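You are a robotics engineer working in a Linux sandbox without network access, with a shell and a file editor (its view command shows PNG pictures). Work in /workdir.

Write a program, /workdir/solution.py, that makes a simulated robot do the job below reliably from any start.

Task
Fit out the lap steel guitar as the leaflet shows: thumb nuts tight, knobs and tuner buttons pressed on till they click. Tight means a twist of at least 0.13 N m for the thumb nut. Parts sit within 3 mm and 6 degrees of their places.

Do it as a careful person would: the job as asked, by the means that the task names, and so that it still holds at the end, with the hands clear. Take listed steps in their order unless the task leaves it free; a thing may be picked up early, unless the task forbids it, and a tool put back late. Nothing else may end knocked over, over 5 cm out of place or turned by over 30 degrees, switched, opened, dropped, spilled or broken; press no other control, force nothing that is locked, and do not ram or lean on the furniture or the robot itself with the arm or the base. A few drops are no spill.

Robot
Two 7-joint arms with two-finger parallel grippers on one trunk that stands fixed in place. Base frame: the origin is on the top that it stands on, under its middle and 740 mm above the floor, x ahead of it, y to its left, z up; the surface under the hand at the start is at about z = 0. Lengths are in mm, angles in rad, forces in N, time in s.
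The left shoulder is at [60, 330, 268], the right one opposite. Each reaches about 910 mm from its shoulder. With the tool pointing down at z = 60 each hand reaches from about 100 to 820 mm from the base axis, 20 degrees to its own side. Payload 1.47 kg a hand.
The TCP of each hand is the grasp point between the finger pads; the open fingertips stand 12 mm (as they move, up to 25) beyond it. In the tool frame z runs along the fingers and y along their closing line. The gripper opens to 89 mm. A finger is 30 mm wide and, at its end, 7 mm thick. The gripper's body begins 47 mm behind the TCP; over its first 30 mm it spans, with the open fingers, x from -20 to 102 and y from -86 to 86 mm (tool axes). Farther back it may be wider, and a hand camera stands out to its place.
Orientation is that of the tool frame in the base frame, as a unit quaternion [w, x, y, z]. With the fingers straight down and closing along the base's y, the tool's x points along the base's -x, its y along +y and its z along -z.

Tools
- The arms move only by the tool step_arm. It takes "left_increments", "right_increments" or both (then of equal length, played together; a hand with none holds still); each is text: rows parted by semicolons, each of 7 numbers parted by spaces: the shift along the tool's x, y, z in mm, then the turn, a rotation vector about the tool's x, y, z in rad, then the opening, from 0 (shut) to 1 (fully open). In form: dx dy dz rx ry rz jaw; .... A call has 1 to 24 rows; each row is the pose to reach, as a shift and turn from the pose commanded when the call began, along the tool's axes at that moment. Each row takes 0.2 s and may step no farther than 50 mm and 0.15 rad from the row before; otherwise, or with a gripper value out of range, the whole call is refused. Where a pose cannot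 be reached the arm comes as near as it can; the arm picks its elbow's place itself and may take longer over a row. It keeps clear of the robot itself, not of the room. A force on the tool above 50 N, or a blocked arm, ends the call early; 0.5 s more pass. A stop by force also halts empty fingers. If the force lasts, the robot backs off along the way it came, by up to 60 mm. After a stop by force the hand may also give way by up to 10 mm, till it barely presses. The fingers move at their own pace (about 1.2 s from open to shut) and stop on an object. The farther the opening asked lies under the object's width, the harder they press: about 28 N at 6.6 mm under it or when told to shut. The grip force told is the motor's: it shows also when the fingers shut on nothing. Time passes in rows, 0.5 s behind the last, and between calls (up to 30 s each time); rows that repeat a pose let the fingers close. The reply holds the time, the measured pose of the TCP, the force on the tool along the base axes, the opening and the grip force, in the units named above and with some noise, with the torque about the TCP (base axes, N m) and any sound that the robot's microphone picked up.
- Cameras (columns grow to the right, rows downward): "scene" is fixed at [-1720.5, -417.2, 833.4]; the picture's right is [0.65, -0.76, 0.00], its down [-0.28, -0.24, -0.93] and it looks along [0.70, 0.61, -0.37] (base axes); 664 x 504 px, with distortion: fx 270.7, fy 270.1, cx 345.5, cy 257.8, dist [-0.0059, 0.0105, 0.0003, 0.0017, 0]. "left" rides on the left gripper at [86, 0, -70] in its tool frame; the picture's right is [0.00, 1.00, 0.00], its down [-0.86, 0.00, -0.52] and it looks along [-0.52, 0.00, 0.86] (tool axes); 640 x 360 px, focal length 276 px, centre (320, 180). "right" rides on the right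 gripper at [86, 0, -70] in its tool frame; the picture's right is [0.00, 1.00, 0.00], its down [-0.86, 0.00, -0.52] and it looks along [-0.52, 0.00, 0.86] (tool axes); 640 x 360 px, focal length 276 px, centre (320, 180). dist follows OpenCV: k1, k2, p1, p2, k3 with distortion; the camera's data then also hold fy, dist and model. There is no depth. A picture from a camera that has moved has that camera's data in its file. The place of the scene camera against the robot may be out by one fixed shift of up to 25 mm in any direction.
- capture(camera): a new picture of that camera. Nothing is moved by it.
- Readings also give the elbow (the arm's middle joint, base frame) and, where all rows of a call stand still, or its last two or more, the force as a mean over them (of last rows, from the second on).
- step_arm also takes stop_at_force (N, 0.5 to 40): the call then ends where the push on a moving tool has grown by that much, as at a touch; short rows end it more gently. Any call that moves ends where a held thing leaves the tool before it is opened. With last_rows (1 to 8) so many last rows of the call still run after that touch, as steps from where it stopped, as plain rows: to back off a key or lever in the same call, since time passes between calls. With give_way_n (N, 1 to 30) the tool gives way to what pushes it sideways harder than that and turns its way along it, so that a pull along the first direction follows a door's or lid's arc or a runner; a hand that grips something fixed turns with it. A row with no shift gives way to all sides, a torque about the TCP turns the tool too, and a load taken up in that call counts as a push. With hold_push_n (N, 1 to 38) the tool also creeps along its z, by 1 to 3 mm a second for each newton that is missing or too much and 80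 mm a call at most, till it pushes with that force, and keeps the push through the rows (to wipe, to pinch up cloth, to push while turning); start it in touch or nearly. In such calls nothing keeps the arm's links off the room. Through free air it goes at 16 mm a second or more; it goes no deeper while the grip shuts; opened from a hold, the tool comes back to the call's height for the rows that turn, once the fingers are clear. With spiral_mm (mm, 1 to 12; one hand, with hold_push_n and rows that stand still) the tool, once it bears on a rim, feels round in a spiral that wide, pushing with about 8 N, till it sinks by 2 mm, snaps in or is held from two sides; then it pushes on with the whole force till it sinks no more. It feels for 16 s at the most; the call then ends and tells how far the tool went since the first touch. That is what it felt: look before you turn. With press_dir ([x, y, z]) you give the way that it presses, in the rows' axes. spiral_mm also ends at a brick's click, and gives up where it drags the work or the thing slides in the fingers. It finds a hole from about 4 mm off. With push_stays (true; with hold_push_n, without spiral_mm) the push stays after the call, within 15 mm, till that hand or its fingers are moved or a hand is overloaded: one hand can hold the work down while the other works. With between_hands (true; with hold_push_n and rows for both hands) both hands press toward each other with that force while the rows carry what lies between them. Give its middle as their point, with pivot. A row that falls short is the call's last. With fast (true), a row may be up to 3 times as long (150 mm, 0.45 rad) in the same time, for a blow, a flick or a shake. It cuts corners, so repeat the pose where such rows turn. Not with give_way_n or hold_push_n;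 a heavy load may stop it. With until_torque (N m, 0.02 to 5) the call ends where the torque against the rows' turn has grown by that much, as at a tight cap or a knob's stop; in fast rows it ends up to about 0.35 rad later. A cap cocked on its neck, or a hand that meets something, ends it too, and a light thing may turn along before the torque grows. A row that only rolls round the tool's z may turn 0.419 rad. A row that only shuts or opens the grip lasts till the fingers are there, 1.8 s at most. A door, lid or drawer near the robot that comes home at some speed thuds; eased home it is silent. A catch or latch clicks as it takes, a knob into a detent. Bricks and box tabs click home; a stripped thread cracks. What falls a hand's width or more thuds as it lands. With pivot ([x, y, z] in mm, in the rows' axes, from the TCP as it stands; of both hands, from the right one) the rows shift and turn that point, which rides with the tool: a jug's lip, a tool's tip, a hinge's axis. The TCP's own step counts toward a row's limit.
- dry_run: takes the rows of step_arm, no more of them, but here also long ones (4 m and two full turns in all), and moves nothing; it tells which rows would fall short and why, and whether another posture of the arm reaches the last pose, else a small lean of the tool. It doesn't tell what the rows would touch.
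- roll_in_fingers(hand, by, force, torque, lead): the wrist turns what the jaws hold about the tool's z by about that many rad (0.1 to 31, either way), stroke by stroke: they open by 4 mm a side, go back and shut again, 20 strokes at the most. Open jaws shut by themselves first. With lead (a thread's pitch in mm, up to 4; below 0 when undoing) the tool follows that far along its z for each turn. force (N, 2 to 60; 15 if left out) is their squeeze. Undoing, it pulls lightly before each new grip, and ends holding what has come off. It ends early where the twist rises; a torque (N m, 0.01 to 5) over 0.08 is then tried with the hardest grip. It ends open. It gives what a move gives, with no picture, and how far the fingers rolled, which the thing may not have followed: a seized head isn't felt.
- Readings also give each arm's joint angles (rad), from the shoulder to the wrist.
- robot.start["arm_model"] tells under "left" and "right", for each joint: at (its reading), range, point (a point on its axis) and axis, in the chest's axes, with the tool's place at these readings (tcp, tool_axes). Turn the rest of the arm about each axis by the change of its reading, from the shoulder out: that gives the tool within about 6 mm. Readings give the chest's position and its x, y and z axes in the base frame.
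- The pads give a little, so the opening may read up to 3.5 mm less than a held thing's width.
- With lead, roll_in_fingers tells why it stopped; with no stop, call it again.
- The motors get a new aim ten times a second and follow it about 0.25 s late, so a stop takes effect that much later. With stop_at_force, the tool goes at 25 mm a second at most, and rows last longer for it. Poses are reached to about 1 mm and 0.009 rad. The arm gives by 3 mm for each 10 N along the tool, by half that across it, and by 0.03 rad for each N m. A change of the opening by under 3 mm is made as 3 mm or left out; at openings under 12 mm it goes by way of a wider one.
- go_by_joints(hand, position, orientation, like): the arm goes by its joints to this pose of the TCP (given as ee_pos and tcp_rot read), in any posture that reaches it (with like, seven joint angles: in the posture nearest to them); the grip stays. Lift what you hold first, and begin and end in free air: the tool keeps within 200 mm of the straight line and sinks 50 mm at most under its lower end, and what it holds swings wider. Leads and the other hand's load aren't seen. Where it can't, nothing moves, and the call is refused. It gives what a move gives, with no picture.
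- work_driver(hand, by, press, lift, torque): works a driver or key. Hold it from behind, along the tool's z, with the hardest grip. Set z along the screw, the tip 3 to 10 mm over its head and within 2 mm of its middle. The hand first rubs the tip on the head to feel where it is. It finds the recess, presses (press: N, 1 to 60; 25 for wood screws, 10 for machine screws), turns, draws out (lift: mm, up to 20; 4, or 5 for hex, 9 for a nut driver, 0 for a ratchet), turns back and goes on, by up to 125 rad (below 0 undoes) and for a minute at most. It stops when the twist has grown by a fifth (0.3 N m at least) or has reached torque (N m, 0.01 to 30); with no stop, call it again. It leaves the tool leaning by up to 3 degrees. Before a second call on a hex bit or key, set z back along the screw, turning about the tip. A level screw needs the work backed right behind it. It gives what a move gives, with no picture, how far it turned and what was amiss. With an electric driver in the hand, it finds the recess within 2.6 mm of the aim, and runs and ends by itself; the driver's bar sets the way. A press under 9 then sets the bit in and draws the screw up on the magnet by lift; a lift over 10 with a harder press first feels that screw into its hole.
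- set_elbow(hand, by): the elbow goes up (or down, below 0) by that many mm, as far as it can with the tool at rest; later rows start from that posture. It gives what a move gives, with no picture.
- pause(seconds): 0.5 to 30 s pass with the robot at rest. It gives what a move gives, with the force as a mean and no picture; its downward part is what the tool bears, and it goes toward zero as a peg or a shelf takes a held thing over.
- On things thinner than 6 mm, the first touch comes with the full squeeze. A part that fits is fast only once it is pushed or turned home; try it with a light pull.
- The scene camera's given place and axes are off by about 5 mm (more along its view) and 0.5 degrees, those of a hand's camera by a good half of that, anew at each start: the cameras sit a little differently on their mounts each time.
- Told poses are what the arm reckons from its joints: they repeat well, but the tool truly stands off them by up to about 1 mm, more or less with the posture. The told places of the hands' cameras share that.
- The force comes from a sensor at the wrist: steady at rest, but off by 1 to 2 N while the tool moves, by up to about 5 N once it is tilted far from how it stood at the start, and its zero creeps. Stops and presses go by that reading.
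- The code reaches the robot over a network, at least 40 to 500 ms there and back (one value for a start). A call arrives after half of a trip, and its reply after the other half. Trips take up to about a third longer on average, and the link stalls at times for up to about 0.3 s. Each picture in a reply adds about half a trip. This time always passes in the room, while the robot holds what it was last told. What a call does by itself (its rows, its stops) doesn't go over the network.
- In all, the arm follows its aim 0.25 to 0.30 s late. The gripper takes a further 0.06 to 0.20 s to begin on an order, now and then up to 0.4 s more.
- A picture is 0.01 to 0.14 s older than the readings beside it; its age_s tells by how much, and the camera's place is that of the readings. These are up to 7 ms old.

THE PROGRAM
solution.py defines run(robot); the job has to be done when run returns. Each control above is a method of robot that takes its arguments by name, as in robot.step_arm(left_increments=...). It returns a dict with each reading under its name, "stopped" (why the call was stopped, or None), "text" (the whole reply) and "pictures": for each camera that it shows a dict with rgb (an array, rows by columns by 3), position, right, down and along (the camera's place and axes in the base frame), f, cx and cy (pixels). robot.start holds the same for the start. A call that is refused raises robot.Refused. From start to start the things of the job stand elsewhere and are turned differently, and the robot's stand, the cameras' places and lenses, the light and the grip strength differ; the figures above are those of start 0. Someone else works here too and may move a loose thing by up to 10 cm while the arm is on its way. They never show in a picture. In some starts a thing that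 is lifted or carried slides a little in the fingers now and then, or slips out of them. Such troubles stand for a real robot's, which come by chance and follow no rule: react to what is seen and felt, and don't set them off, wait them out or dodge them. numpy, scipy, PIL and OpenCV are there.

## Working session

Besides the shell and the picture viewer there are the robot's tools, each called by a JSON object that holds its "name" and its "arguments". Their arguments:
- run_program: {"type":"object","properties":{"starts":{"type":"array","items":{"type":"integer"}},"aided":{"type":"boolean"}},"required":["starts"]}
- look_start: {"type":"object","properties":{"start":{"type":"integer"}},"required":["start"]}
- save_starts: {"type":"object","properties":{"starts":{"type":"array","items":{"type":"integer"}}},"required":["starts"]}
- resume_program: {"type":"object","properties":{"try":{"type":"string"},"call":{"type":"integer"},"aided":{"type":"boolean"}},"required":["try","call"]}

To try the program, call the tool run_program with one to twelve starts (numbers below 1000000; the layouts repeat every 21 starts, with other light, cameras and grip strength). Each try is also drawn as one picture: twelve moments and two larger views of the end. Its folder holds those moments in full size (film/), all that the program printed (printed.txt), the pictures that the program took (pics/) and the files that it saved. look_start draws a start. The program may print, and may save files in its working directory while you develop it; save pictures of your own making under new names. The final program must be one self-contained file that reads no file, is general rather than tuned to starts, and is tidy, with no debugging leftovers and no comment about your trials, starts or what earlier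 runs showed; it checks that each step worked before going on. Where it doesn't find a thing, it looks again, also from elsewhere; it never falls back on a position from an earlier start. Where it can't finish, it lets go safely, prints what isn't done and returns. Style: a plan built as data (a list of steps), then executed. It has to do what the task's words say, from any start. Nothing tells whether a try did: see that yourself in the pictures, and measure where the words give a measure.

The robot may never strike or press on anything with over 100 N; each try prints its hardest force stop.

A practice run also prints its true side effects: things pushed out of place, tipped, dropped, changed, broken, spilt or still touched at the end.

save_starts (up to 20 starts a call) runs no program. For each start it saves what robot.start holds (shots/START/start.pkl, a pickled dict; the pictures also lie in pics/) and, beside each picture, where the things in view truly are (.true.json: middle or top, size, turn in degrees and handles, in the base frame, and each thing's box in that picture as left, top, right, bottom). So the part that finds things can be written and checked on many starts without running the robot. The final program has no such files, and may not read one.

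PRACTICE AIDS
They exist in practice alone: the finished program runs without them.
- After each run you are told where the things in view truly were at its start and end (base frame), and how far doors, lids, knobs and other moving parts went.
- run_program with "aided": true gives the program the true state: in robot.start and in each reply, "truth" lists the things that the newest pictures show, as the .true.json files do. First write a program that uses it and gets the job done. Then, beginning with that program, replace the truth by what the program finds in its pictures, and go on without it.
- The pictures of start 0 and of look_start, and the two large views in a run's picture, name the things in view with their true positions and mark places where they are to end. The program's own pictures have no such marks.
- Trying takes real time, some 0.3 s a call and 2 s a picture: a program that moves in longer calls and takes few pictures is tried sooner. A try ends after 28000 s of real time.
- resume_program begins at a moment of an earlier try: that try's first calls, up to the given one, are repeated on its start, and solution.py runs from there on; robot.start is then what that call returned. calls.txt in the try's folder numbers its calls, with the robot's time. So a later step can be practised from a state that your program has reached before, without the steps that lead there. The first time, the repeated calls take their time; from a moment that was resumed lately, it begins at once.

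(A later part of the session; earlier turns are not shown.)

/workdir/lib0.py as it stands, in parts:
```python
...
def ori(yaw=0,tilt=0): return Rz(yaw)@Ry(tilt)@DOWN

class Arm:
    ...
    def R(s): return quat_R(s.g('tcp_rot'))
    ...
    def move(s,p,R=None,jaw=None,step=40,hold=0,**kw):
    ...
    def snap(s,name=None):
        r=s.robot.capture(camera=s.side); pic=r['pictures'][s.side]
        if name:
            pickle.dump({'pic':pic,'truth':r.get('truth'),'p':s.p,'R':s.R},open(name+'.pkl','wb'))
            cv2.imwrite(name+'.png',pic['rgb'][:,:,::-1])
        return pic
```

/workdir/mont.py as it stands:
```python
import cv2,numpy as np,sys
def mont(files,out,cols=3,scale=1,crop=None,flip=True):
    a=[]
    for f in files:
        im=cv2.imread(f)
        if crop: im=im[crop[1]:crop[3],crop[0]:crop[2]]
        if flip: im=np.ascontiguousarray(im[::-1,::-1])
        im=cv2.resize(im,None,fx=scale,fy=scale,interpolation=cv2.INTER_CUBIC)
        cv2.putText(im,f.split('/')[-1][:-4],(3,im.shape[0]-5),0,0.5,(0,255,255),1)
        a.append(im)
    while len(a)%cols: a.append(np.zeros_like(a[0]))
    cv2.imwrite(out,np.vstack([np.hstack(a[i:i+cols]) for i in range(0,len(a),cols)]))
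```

View /workdir/v/a.png

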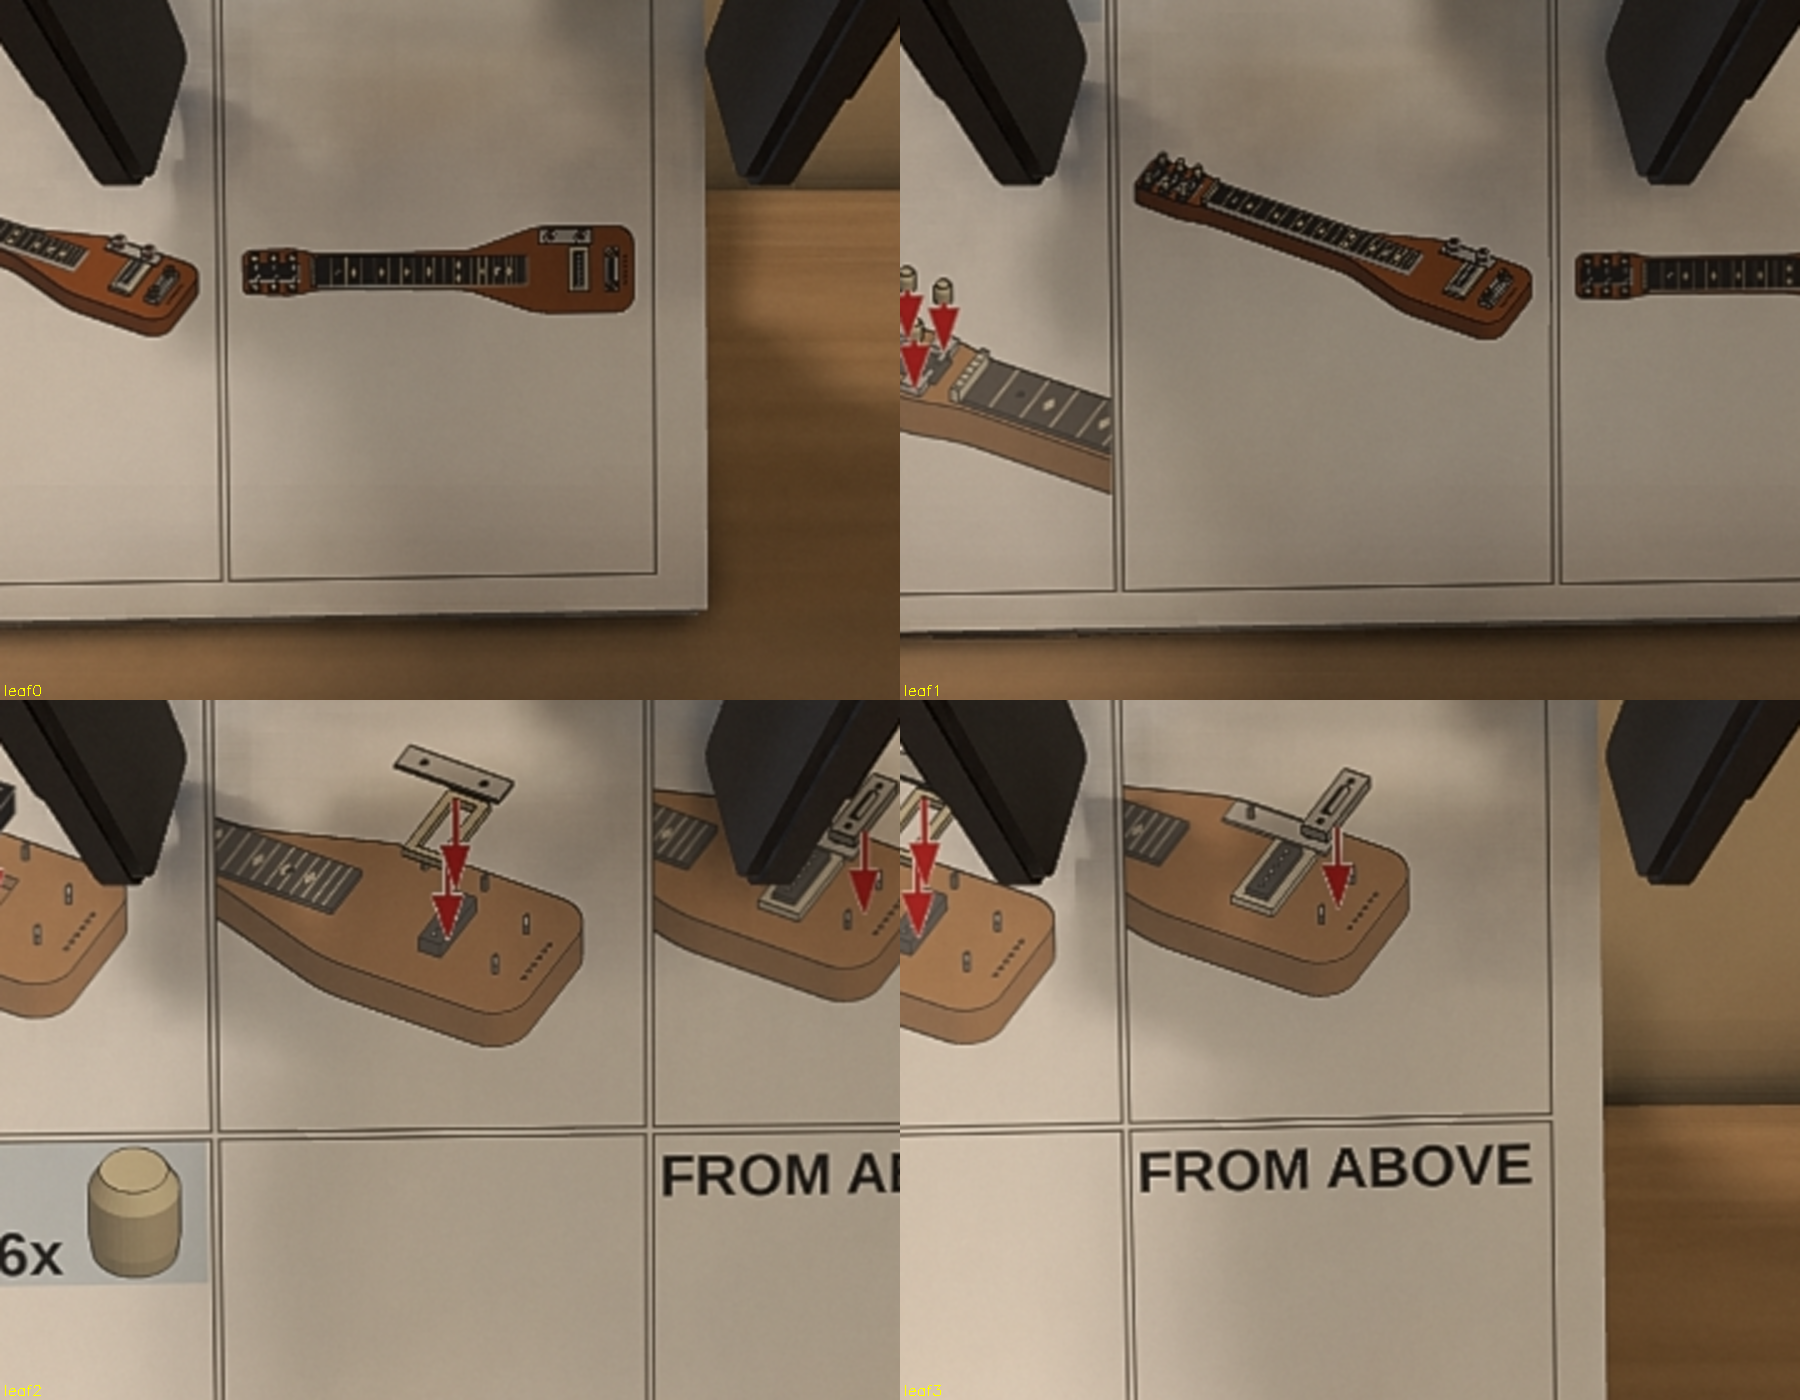

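View /workdir/v/b.png

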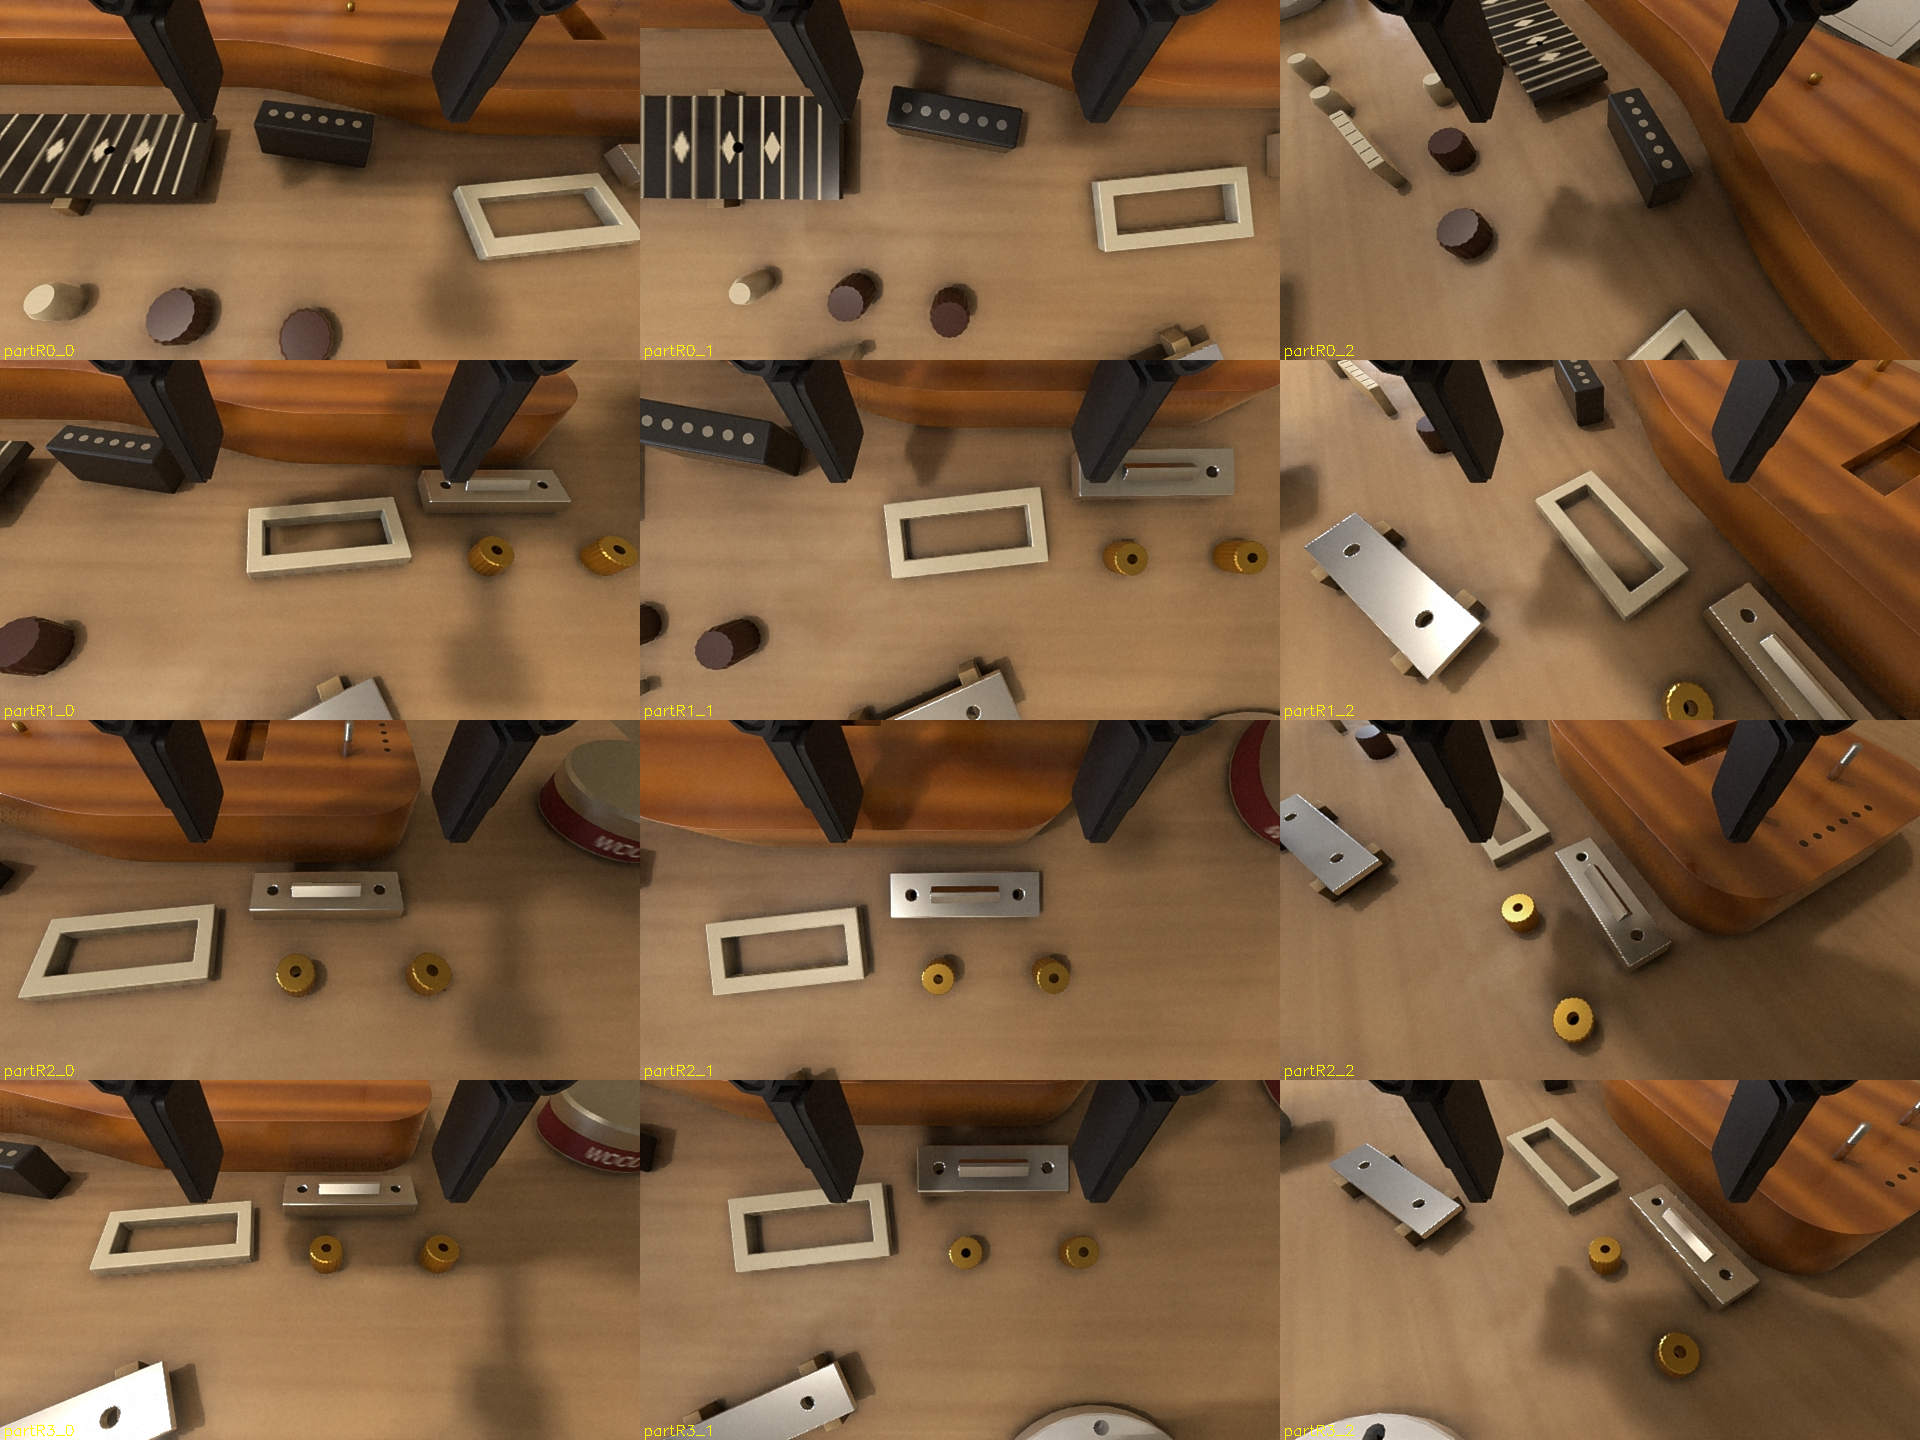

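```bash
cd /workdir; python3 -c "
from mont import *
d='runs/004_start0/'
mont([d+f'bodyL{i}_{j}.png' for i in [0,1] for j in [0,1,2]]+[d+f'bodyR{i}_{j}.png' for i in [1,2] for j in [0,1,2]],'v/a.png',3,1.6,(120,55,520,305))
mont([d+f'partL{i}_{j}.png' for i in [0,1,3] for j in range(3)],'v/b.png',3,2,(160,90,480,270))
"
```

```text
(no output)
```

View /workdir/v/a.png

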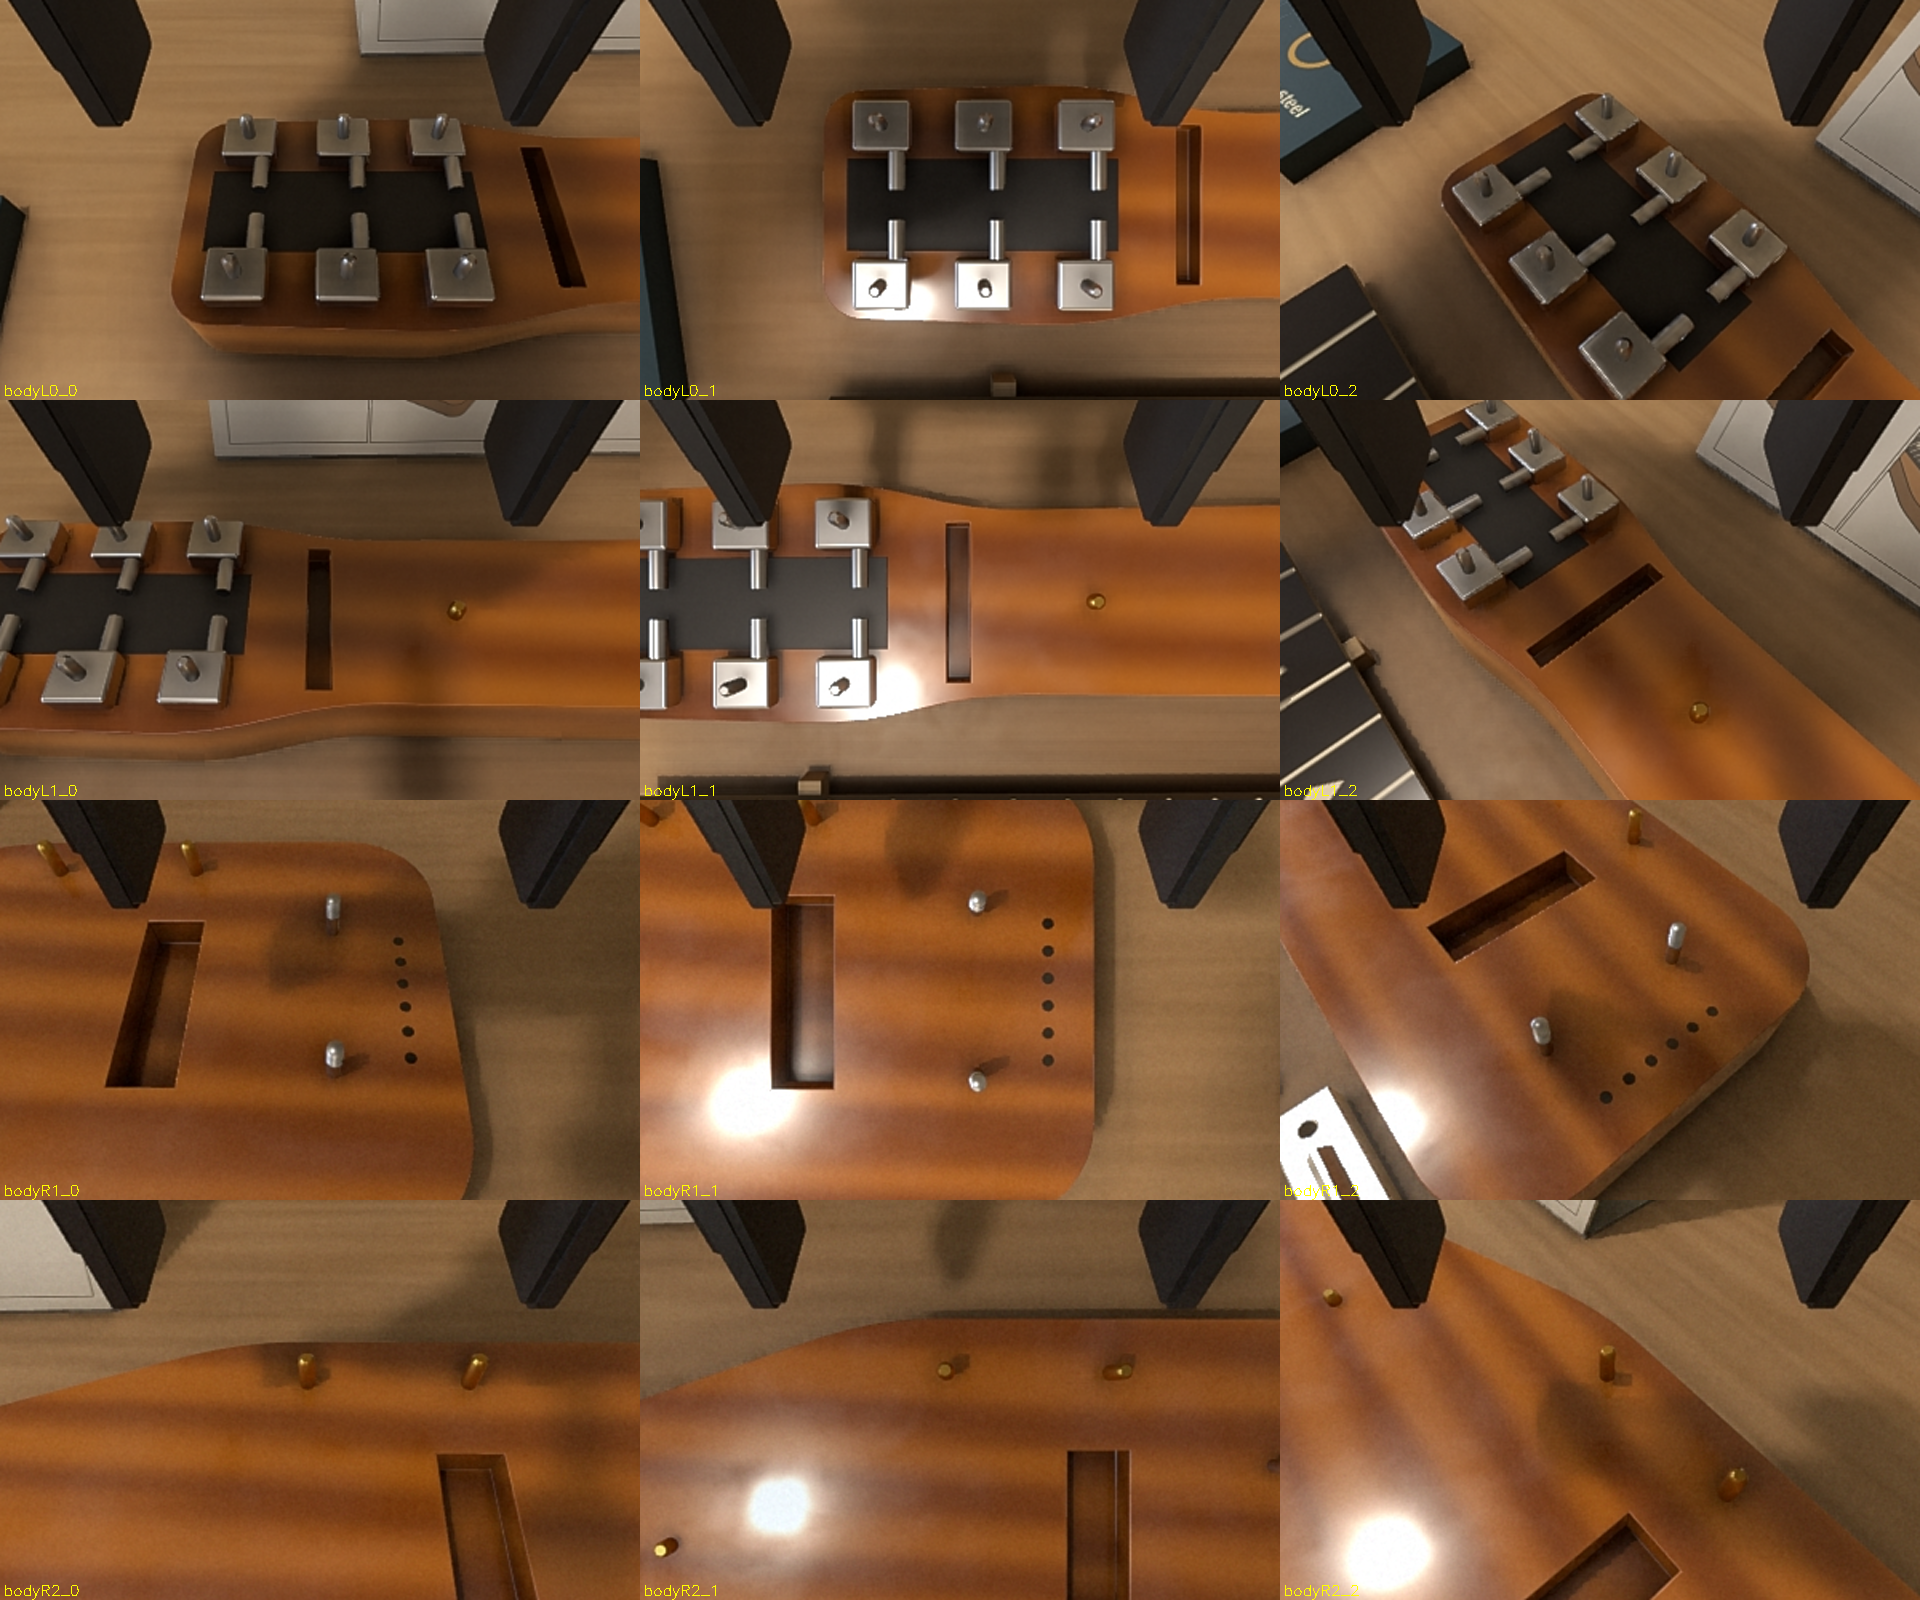

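View /workdir/v/b.png

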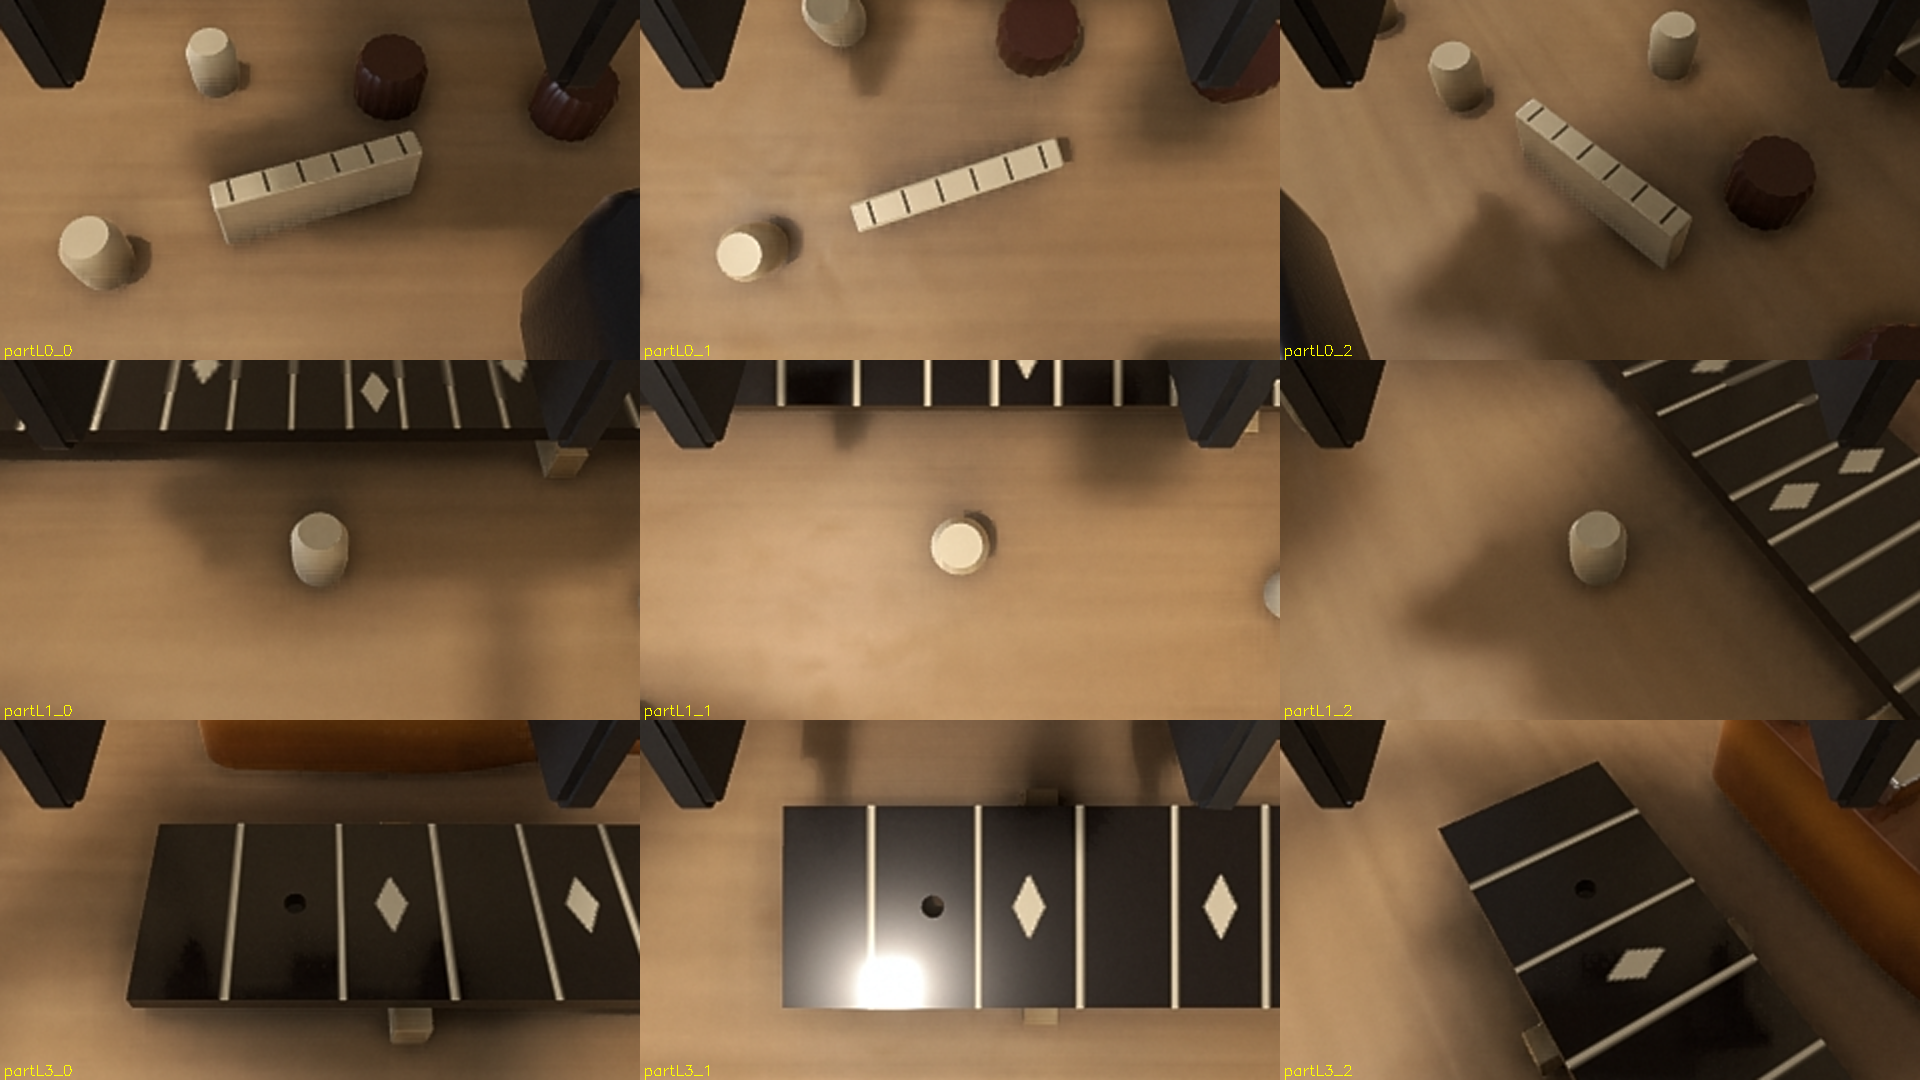

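```bash
cd /workdir; cat > body.py <<'EOF'
def run(robot):
    L=Arm(robot,'left'); R=Arm(robot,'right')
    R.move([300,-450,260],ori(0,20))
    for i,(y) in enumerate([380,190,0]):
        r=L.move([290,y,240],ori(0,28),hold=2); print(L.p,r['stopped'])
        L.snap('topL%d'%i)
    L.move([300,450,260],ori(0,20))
    for i,(y) in enumerate([-480,-290,-100]):
        r=R.move([290,y,240],ori(0,28),hold=2); print(R.p,r['stopped'])
        R.snap('topR%d'%i)
EOF
cat lib0.py body.py > solution.py
```

```text
(no output)
```

{"name": "run_program", "arguments": {"starts": [3,7,10,17,19], "aided": true}}

```text
start 3: the program ran to its end; ended at 18 s after 14 calls; force stops 0; side effects: none; picture: runs/005_start3/film.png
truly, at the start (base frame, mm): fretboard middle [210.0, 285.0, 15.0], turned -90.0 degrees; bone nut bar middle [127.0, 116.0, 12.0], turned 21.0 degrees; pickup middle [188.0, 11.0, 15.0], turned 7.0 degrees; pickup surround middle [184.0, -96.0, 5.0], turned 8.0 degrees; control plate middle [90.0, -118.0, 14.0], turned -79.0 degrees; bridge middle [199.0, -252.0, 9.0], turned 9.0 degrees; lap steel body middle [322.0, 105.0, 30.0], turned -90.0 degrees; leaflet middle [525.0, 242.0, 133.0], turned -92.0 degrees; packet of strings middle [280.0, 620.0, 9.0], turned -82.0 degrees
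truly, at the end (base frame, mm): fretboard middle [210.0, 285.0, 15.0], turned -90.0 degrees; bone nut bar middle [127.0, 116.0, 12.0], turned 21.0 degrees; pickup middle [188.0, 11.0, 15.0], turned 7.0 degrees; pickup surround middle [184.0, -96.0, 5.0], turned 8.0 degrees; control plate middle [90.0, -118.0, 14.0], turned -79.0 degrees; bridge middle [199.0, -252.0, 9.0], turned 9.0 degrees; thumb nut middle [196.0, -172.0, 7.0], turned -119.0 degrees; thumb nut middle [49.0, -242.0, 7.0], turned -83.0 degrees; control knob middle [87.0, 11.0, 9.0], turned -91.0 degrees; control knob middle [87.0, -29.0, 9.0], turned -99.0 degrees; tuner button middle [96.0, 259.0, 10.0], turned -59.0 degrees; tuner button middle [100.0, 201.0, 10.0], turned -94.0 degrees; tuner button middle [67.0, 158.0, 10.0], turned -86.0 degrees; tuner button middle [65.0, 94.0, 10.0], turned -106.0 degrees; lap steel body middle [322.0, 105.0, 30.0], turned -90.0 degrees; packet of strings middle [280.0, 620.0, 9.0], turned -82.0 degrees
[289.8 380.2 240.1] None
[290.  189.4 238.7] None
[2.902e+02 1.000e-01 2.409e+02] None
[ 289.9 -479.1  240.6] None
[ 290.1 -289.9  239. ] None
[ 289.2 -100.4  240.8] None

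start 7: the program ran to its end; ended at 20 s after 14 calls; force stops 0; side effects: none; picture: runs/005_start7/film.png
truly, at the start (base frame, mm): fretboard middle [210.0, 185.0, 15.0], turned -90.0 degrees; pickup middle [198.0, -71.0, 15.0], turned 5.0 degrees; pickup surround middle [171.0, -185.0, 5.0], turned 4.0 degrees; control plate middle [72.0, -141.0, 14.0], turned -80.0 degrees; leaflet middle [528.0, 37.0, 133.0], turned -92.0 degrees; lap steel body middle [322.0, 5.0, 30.0], turned -90.0 degrees; tin of wax middle [280.0, -520.0, 16.0], turned -90.0 degrees
truly, at the end (base frame, mm): fretboard middle [210.0, 185.0, 15.0], turned -90.0 degrees; bone nut bar middle [90.0, -3.0, 12.0], turned 24.0 degrees; pickup middle [198.0, -71.0, 15.0], turned 5.0 degrees; pickup surround middle [171.0, -185.0, 5.0], turned 4.0 degrees; control plate middle [72.0, -141.0, 14.0], turned -80.0 degrees; bridge middle [184.0, -317.0, 9.0], turned -6.0 degrees; thumb nut middle [110.0, -232.0, 7.0], turned -109.0 degrees; thumb nut middle [173.0, -417.0, 7.0], turned -60.0 degrees; control knob middle [150.0, -40.0, 9.0], turned -86.0 degrees; control knob middle [149.0, -104.0, 9.0], turned -98.0 degrees; tuner button middle [69.0, 225.0, 10.0], turned -109.0 degrees; tuner button middle [123.0, 206.0, 10.0], turned -77.0 degrees; tuner button middle [46.0, 88.0, 10.0], turned -56.0 degrees; tuner button middle [122.0, 77.0, 10.0], turned -56.0 degrees; lap steel body middle [322.0, 5.0, 30.0], turned -90.0 degrees; packet of strings middle [280.0, 520.0, 9.0], turned -82.0 degrees
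[289.5 379.9 240.4] None
[290.  189.7 240.5] None
[289.8   0.5 240.1] None
[ 290.1 -479.7  239.8] None
[ 290.5 -290.   239.8] None
[ 290.4 -100.3  240.4] None

start 10: the program ran to its end; ended at 20 s after 14 calls; force stops 0; side effects: none; picture: runs/005_start10/film.png
truly, at the start (base frame, mm): fretboard middle [260.0, 135.0, 15.0], turned -90.0 degrees; pickup middle [258.0, -155.0, 15.0], turned 4.0 degrees; pickup surround middle [247.0, -264.0, 5.0], turned -1.0 degrees; leaflet middle [602.0, -10.0, 133.0], turned -93.0 degrees; lap steel body middle [372.0, -45.0, 30.0], turned -90.0 degrees; tin of wax middle [330.0, -570.0, 16.0], turned -90.0 degrees
truly, at the end (base frame, mm): fretboard middle [260.0, 135.0, 15.0], turned -90.0 degrees; bone nut bar middle [155.0, -39.0, 12.0], turned 2.0 degrees; pickup middle [258.0, -155.0, 15.0], turned 4.0 degrees; pickup surround middle [247.0, -264.0, 5.0], turned -1.0 degrees; control plate middle [169.0, -257.0, 14.0], turned -89.0 degrees; bridge middle [227.0, -389.0, 9.0], turned 5.0 degrees; thumb nut middle [179.0, -359.0, 7.0], turned -56.0 degrees; thumb nut middle [285.0, -468.0, 7.0], turned -55.0 degrees; control knob middle [141.0, -160.0, 9.0], turned -93.0 degrees; control knob middle [193.0, -109.0, 9.0], turned -94.0 degrees; tuner button middle [102.0, 208.0, 10.0], turned -105.0 degrees; tuner button middle [166.0, 237.0, 10.0], turned -98.0 degrees; tuner button middle [119.0, 157.0, 10.0], turned -94.0 degrees; tuner button middle [90.0, 38.0, 10.0], turned -65.0 degrees; tuner button middle [104.0, -44.0, 10.0], turned -118.0 degrees; tuner button middle [149.0, 46.0, 10.0], turned -123.0 degrees
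[289.5 380.  239.3] None
[289.9 190.1 241.1] None
[ 2.904e+02 -2.000e-01  2.392e+02] None
[ 290.8 -480.   240.7] None
[ 290.5 -289.7  238.3] None
[289.9 -99.2 241. ] None

start 17: the program ran to its end; ended at 20 s after 14 calls; force stops 0; side effects: none; picture: runs/005_start17/film.png
truly, at the start (base frame, mm): fretboard middle [260.0, 135.0, 15.0], turned -90.0 degrees; pickup middle [247.0, -151.0, 15.0], turned 0.0 degrees; pickup surround middle [227.0, -261.0, 5.0], turned 2.0 degrees; bridge middle [245.0, -418.0, 9.0], turned -2.0 degrees; thumb nut middle [164.0, -375.0, 7.0], turned -116.0 degrees; tin of wax middle [330.0, -570.0, 16.0], turned -90.0 degrees; leaflet middle [599.0, 62.0, 133.0], turned -87.0 degrees; lap steel body middle [372.0, -45.0, 30.0], turned -90.0 degrees
truly, at the end (base frame, mm): fretboard middle [260.0, 135.0, 15.0], turned -90.0 degrees; bone nut bar middle [131.0, -62.0, 12.0], turned -13.0 degrees; pickup middle [247.0, -151.0, 15.0], turned 0.0 degrees; pickup surround middle [227.0, -261.0, 5.0], turned 2.0 degrees; control plate middle [96.0, -175.0, 14.0], turned -111.0 degrees; bridge middle [245.0, -418.0, 9.0], turned -2.0 degrees; thumb nut middle [144.0, -271.0, 7.0], turned -119.0 degrees; thumb nut middle [164.0, -375.0, 7.0], turned -116.0 degrees; control knob middle [179.0, -51.0, 9.0], turned -70.0 degrees; control knob middle [195.0, -166.0, 9.0], turned -91.0 degrees; tuner button middle [175.0, 297.0, 10.0], turned -76.0 degrees; tuner button middle [104.0, 221.0, 10.0], turned -57.0 degrees; tuner button middle [89.0, 71.0, 10.0], turned -58.0 degrees; tuner button middle [143.0, 75.0, 10.0], turned -57.0 degrees; tuner button middle [175.0, 133.0, 10.0], turned -88.0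 degrees; tuner button middle [165.0, 8.0, 10.0], turned -71.0 degrees
[289.4 379.7 239.8] None
[289.8 190.3 239.9] None
[ 2.889e+02 -1.000e-01  2.395e+02] None
[ 290.  -479.3  239.8] None
[ 289.3 -290.   240.3] None
[290.4 -99.9 240.4] None

start 19: the program ran to its end; ended at 24 s after 14 calls; force stops 0; side effects: none; picture: runs/005_start19/film.png
truly, at the start (base frame, mm): fretboard middle [260.0, 35.0, 15.0], turned -90.0 degrees; bone nut bar middle [173.0, -124.0, 12.0], turned 18.0 degrees; pickup middle [254.0, -226.0, 15.0], turned -11.0 degrees; pickup surround middle [188.0, -334.0, 5.0], turned -15.0 degrees; control plate middle [107.0, -218.0, 14.0], turned -61.0 degrees; bridge middle [239.0, -484.0, 9.0], turned 13.0 degrees; control knob middle [197.0, -200.0, 9.0], turned -123.0 degrees; control knob middle [182.0, -247.0, 9.0], turned -108.0 degrees; tuner button middle [144.0, 187.0, 10.0], turned -69.0 degrees; tuner button middle [110.0, 81.0, 10.0], turned -104.0 degrees; tuner button middle [191.0, 94.0, 10.0], turned -95.0 degrees; tuner button middle [149.0, -29.0, 10.0], turned -82.0 degrees; tuner button middle [111.0, -84.0, 10.0], turned -74.0 degrees; tuner button middle [190.0, -70.0, 10.0], turned -84.0 degrees; leaflet middle [591.0, -111.0, 133.0], turned -90.0 degrees; lap steel body middle [372.0, -145.0, 30.0], turned -90.0 degrees
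truly, at the end (base frame, mm): fretboard middle [260.0, 35.0, 15.0], turned -90.0 degrees; bone nut bar middle [173.0, -124.0, 12.0], turned 18.0 degrees; pickup middle [254.0, -226.0, 15.0], turned -11.0 degrees; pickup surround middle [188.0, -334.0, 5.0], turned -15.0 degrees; control plate middle [107.0, -218.0, 14.0], turned -61.0 degrees; bridge middle [239.0, -484.0, 9.0], turned 13.0 degrees; thumb nut middle [143.0, -480.0, 7.0], turned -66.0 degrees; thumb nut middle [106.0, -406.0, 7.0], turned -122.0 degrees; control knob middle [197.0, -200.0, 9.0], turned -123.0 degrees; control knob middle [182.0, -247.0, 9.0], turned -108.0 degrees; tuner button middle [144.0, 187.0, 10.0], turned -69.0 degrees; tuner button middle [110.0, 81.0, 10.0], turned -104.0 degrees; tuner button middle [191.0, 94.0, 10.0], turned -95.0 degrees; tuner button middle [149.0, -29.0, 10.0], turned -82.0 degrees; tuner button middle [111.0, -84.0, 10.0], turned -74.0 degrees; tuner button middle [190.0, -70.0, 10.0], turned -84.0 degrees
[289.5 380.2 239.5] None
[290.2 189.7 241. ] None
[291.2  -0.  239.6] None
[ 291.  -480.2  239.8] None
[ 289.  -289.9  239.8] None
[289.9 -99.8 239.6] None
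```

```bash
cd /workdir; python3 -c "
from mont import *
mont([f'runs/005_start{s}/top{i}.png' for s in [3,7,19] for i in ['L0','L2','R1']],'v/a.png',3,0.9)
"
```

```text
(no output)
```

View /workdir/v/a.png

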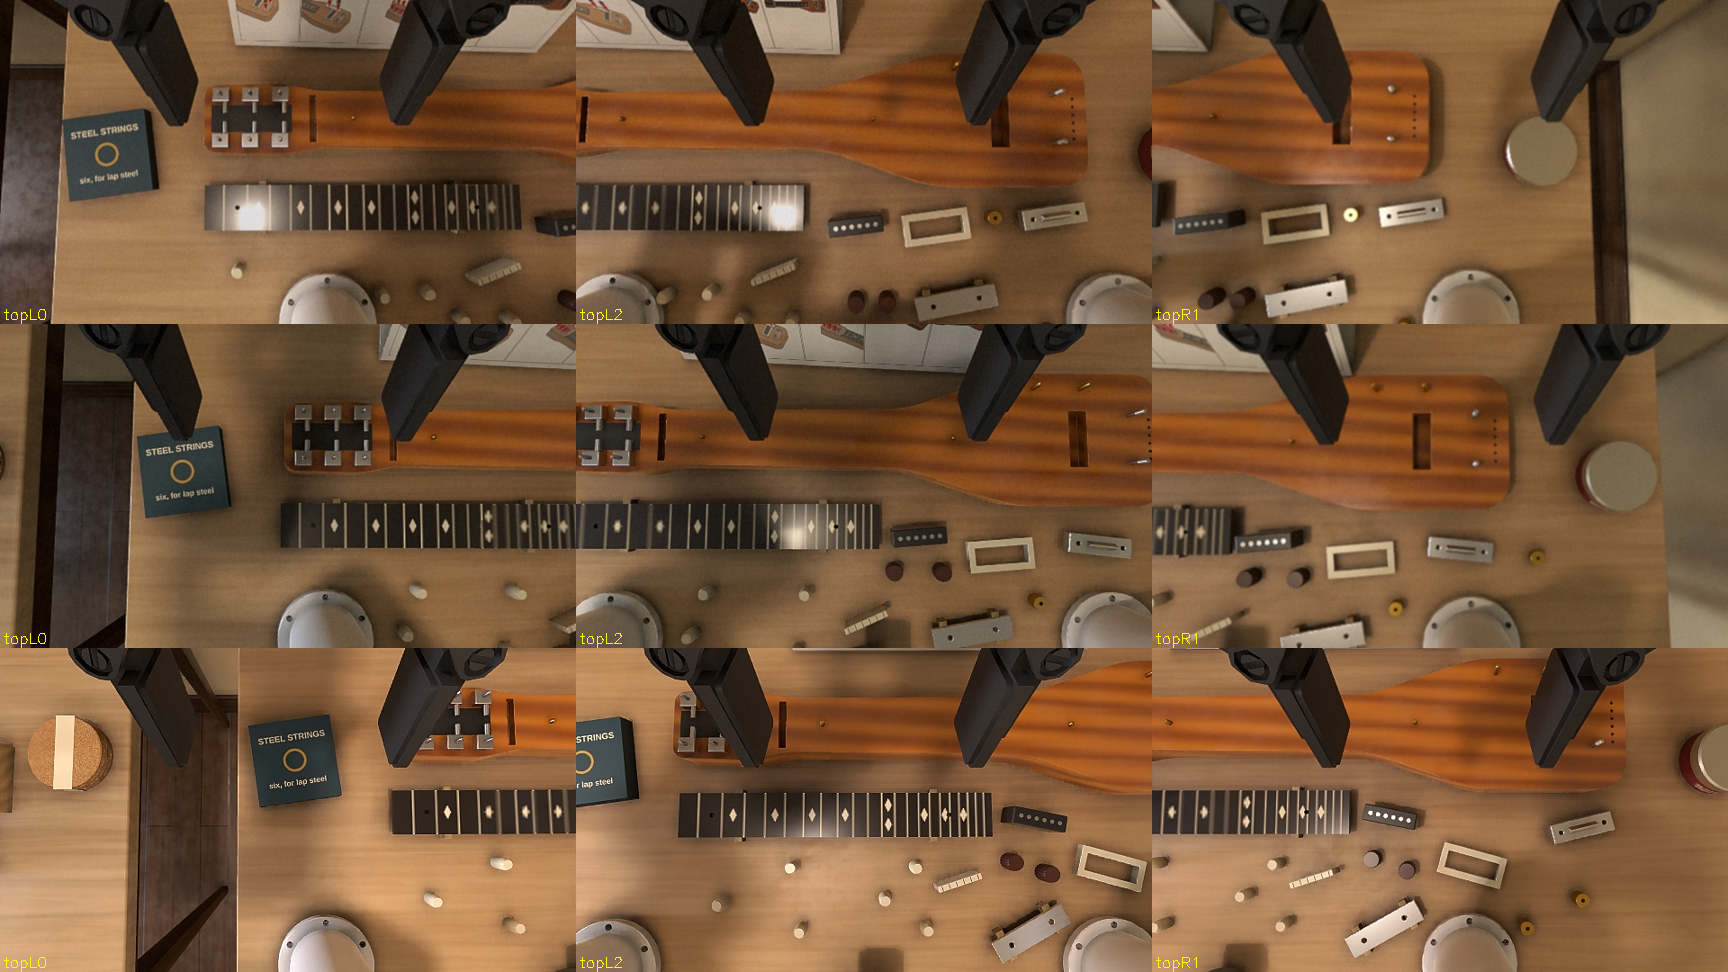

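```bash
cd /workdir; cat > body.py <<'EOF'
def short(t): return '\n'.join(l for l in t.split('\n') if not l.split(':')[0].startswith(('left_','right_','chest','time')))
def dry(a,poses):
    p0,R0=a.p,a.R
    rows=[[*(R0.T@(np.array(p)-p0)),*Rot.from_matrix(R0.T@R).as_rotvec(),j] for p,R,j in poses]
    t=';'.join(' '.join('%.4f'%v for v in r) for r in rows)
    try:
        r=a.robot.dry_run(**{a.side+'_increments':t}); print('DRY',poses[-1][0],{k:v for k,v in r.items() if k not in('text','truth')},r['text'])
    except a.robot.Refused as e: print('refused',e)
def run(robot):
    L=Arm(robot,'left'); R=Arm(robot,'right')
    R.move([300,-450,260],ori(0,20))
    L.move([300,200,200],ori(0,0))
    dry(L,[([200,200,150],ori(0),0.4),([100,201,150],ori(0),0.4),([100,201,27],ori(0),0.4)])
    dry(L,[([200,200,150],ori(90),0.4),([100,201,150],ori(90),0.4),([100,201,27],ori(90),0.4)])
    dry(L,[([200,200,150],ori(90),0.4),([87,11,150],ori(150),0.4),([87,11,27],ori(150),0.4)])
    dry(L,[([200,200,150],ori(0),0.4),([87,11,150],ori(0),0.4),([87,11,27],ori(0),0.4)])
    r=L.move([100,201,100],ori(0)); print(r['text'])
    L.move([300,200,200],ori(0,0))
    r=L.move([200,0,150],ori(0,60)); print(short(r['text']));L.snap('pole0')
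    r=L.move([250,0,200],ori(0,0))
    r=L.move([250,0,200],ori(90,0))
    r=L.move([250,0,200],ori(180,0)); print(r['text']);L.snap('pole1')
    r=L.move([250,0,300],ori(180,-45)); print(short(r['text']));L.snap('pole2')
    r=L.move([300,100,300],ori(180,-30)); print(short(r['text']));L.snap('pole3')
    r=L.move([350,200,150],ori(180,0),hold=2)
    for i in range(12):
        d=[[0.3,0,0],[0.3,0,0],[0.3,0,0],[0,0.5,0],[0,0.5,0],[0,-0.5,0],[0,-0.5,0],[0,0,0],[0,0,0],[2,0,0],[-2,0,0],[0,0,0]][i]
        r=L.rows([[*d,0,0,0,1]]); print(d,L.p,r['left_tcp_rot'],r['time'])
EOF
cat lib0.py body.py > solution.py
```

```text
(no output)
```

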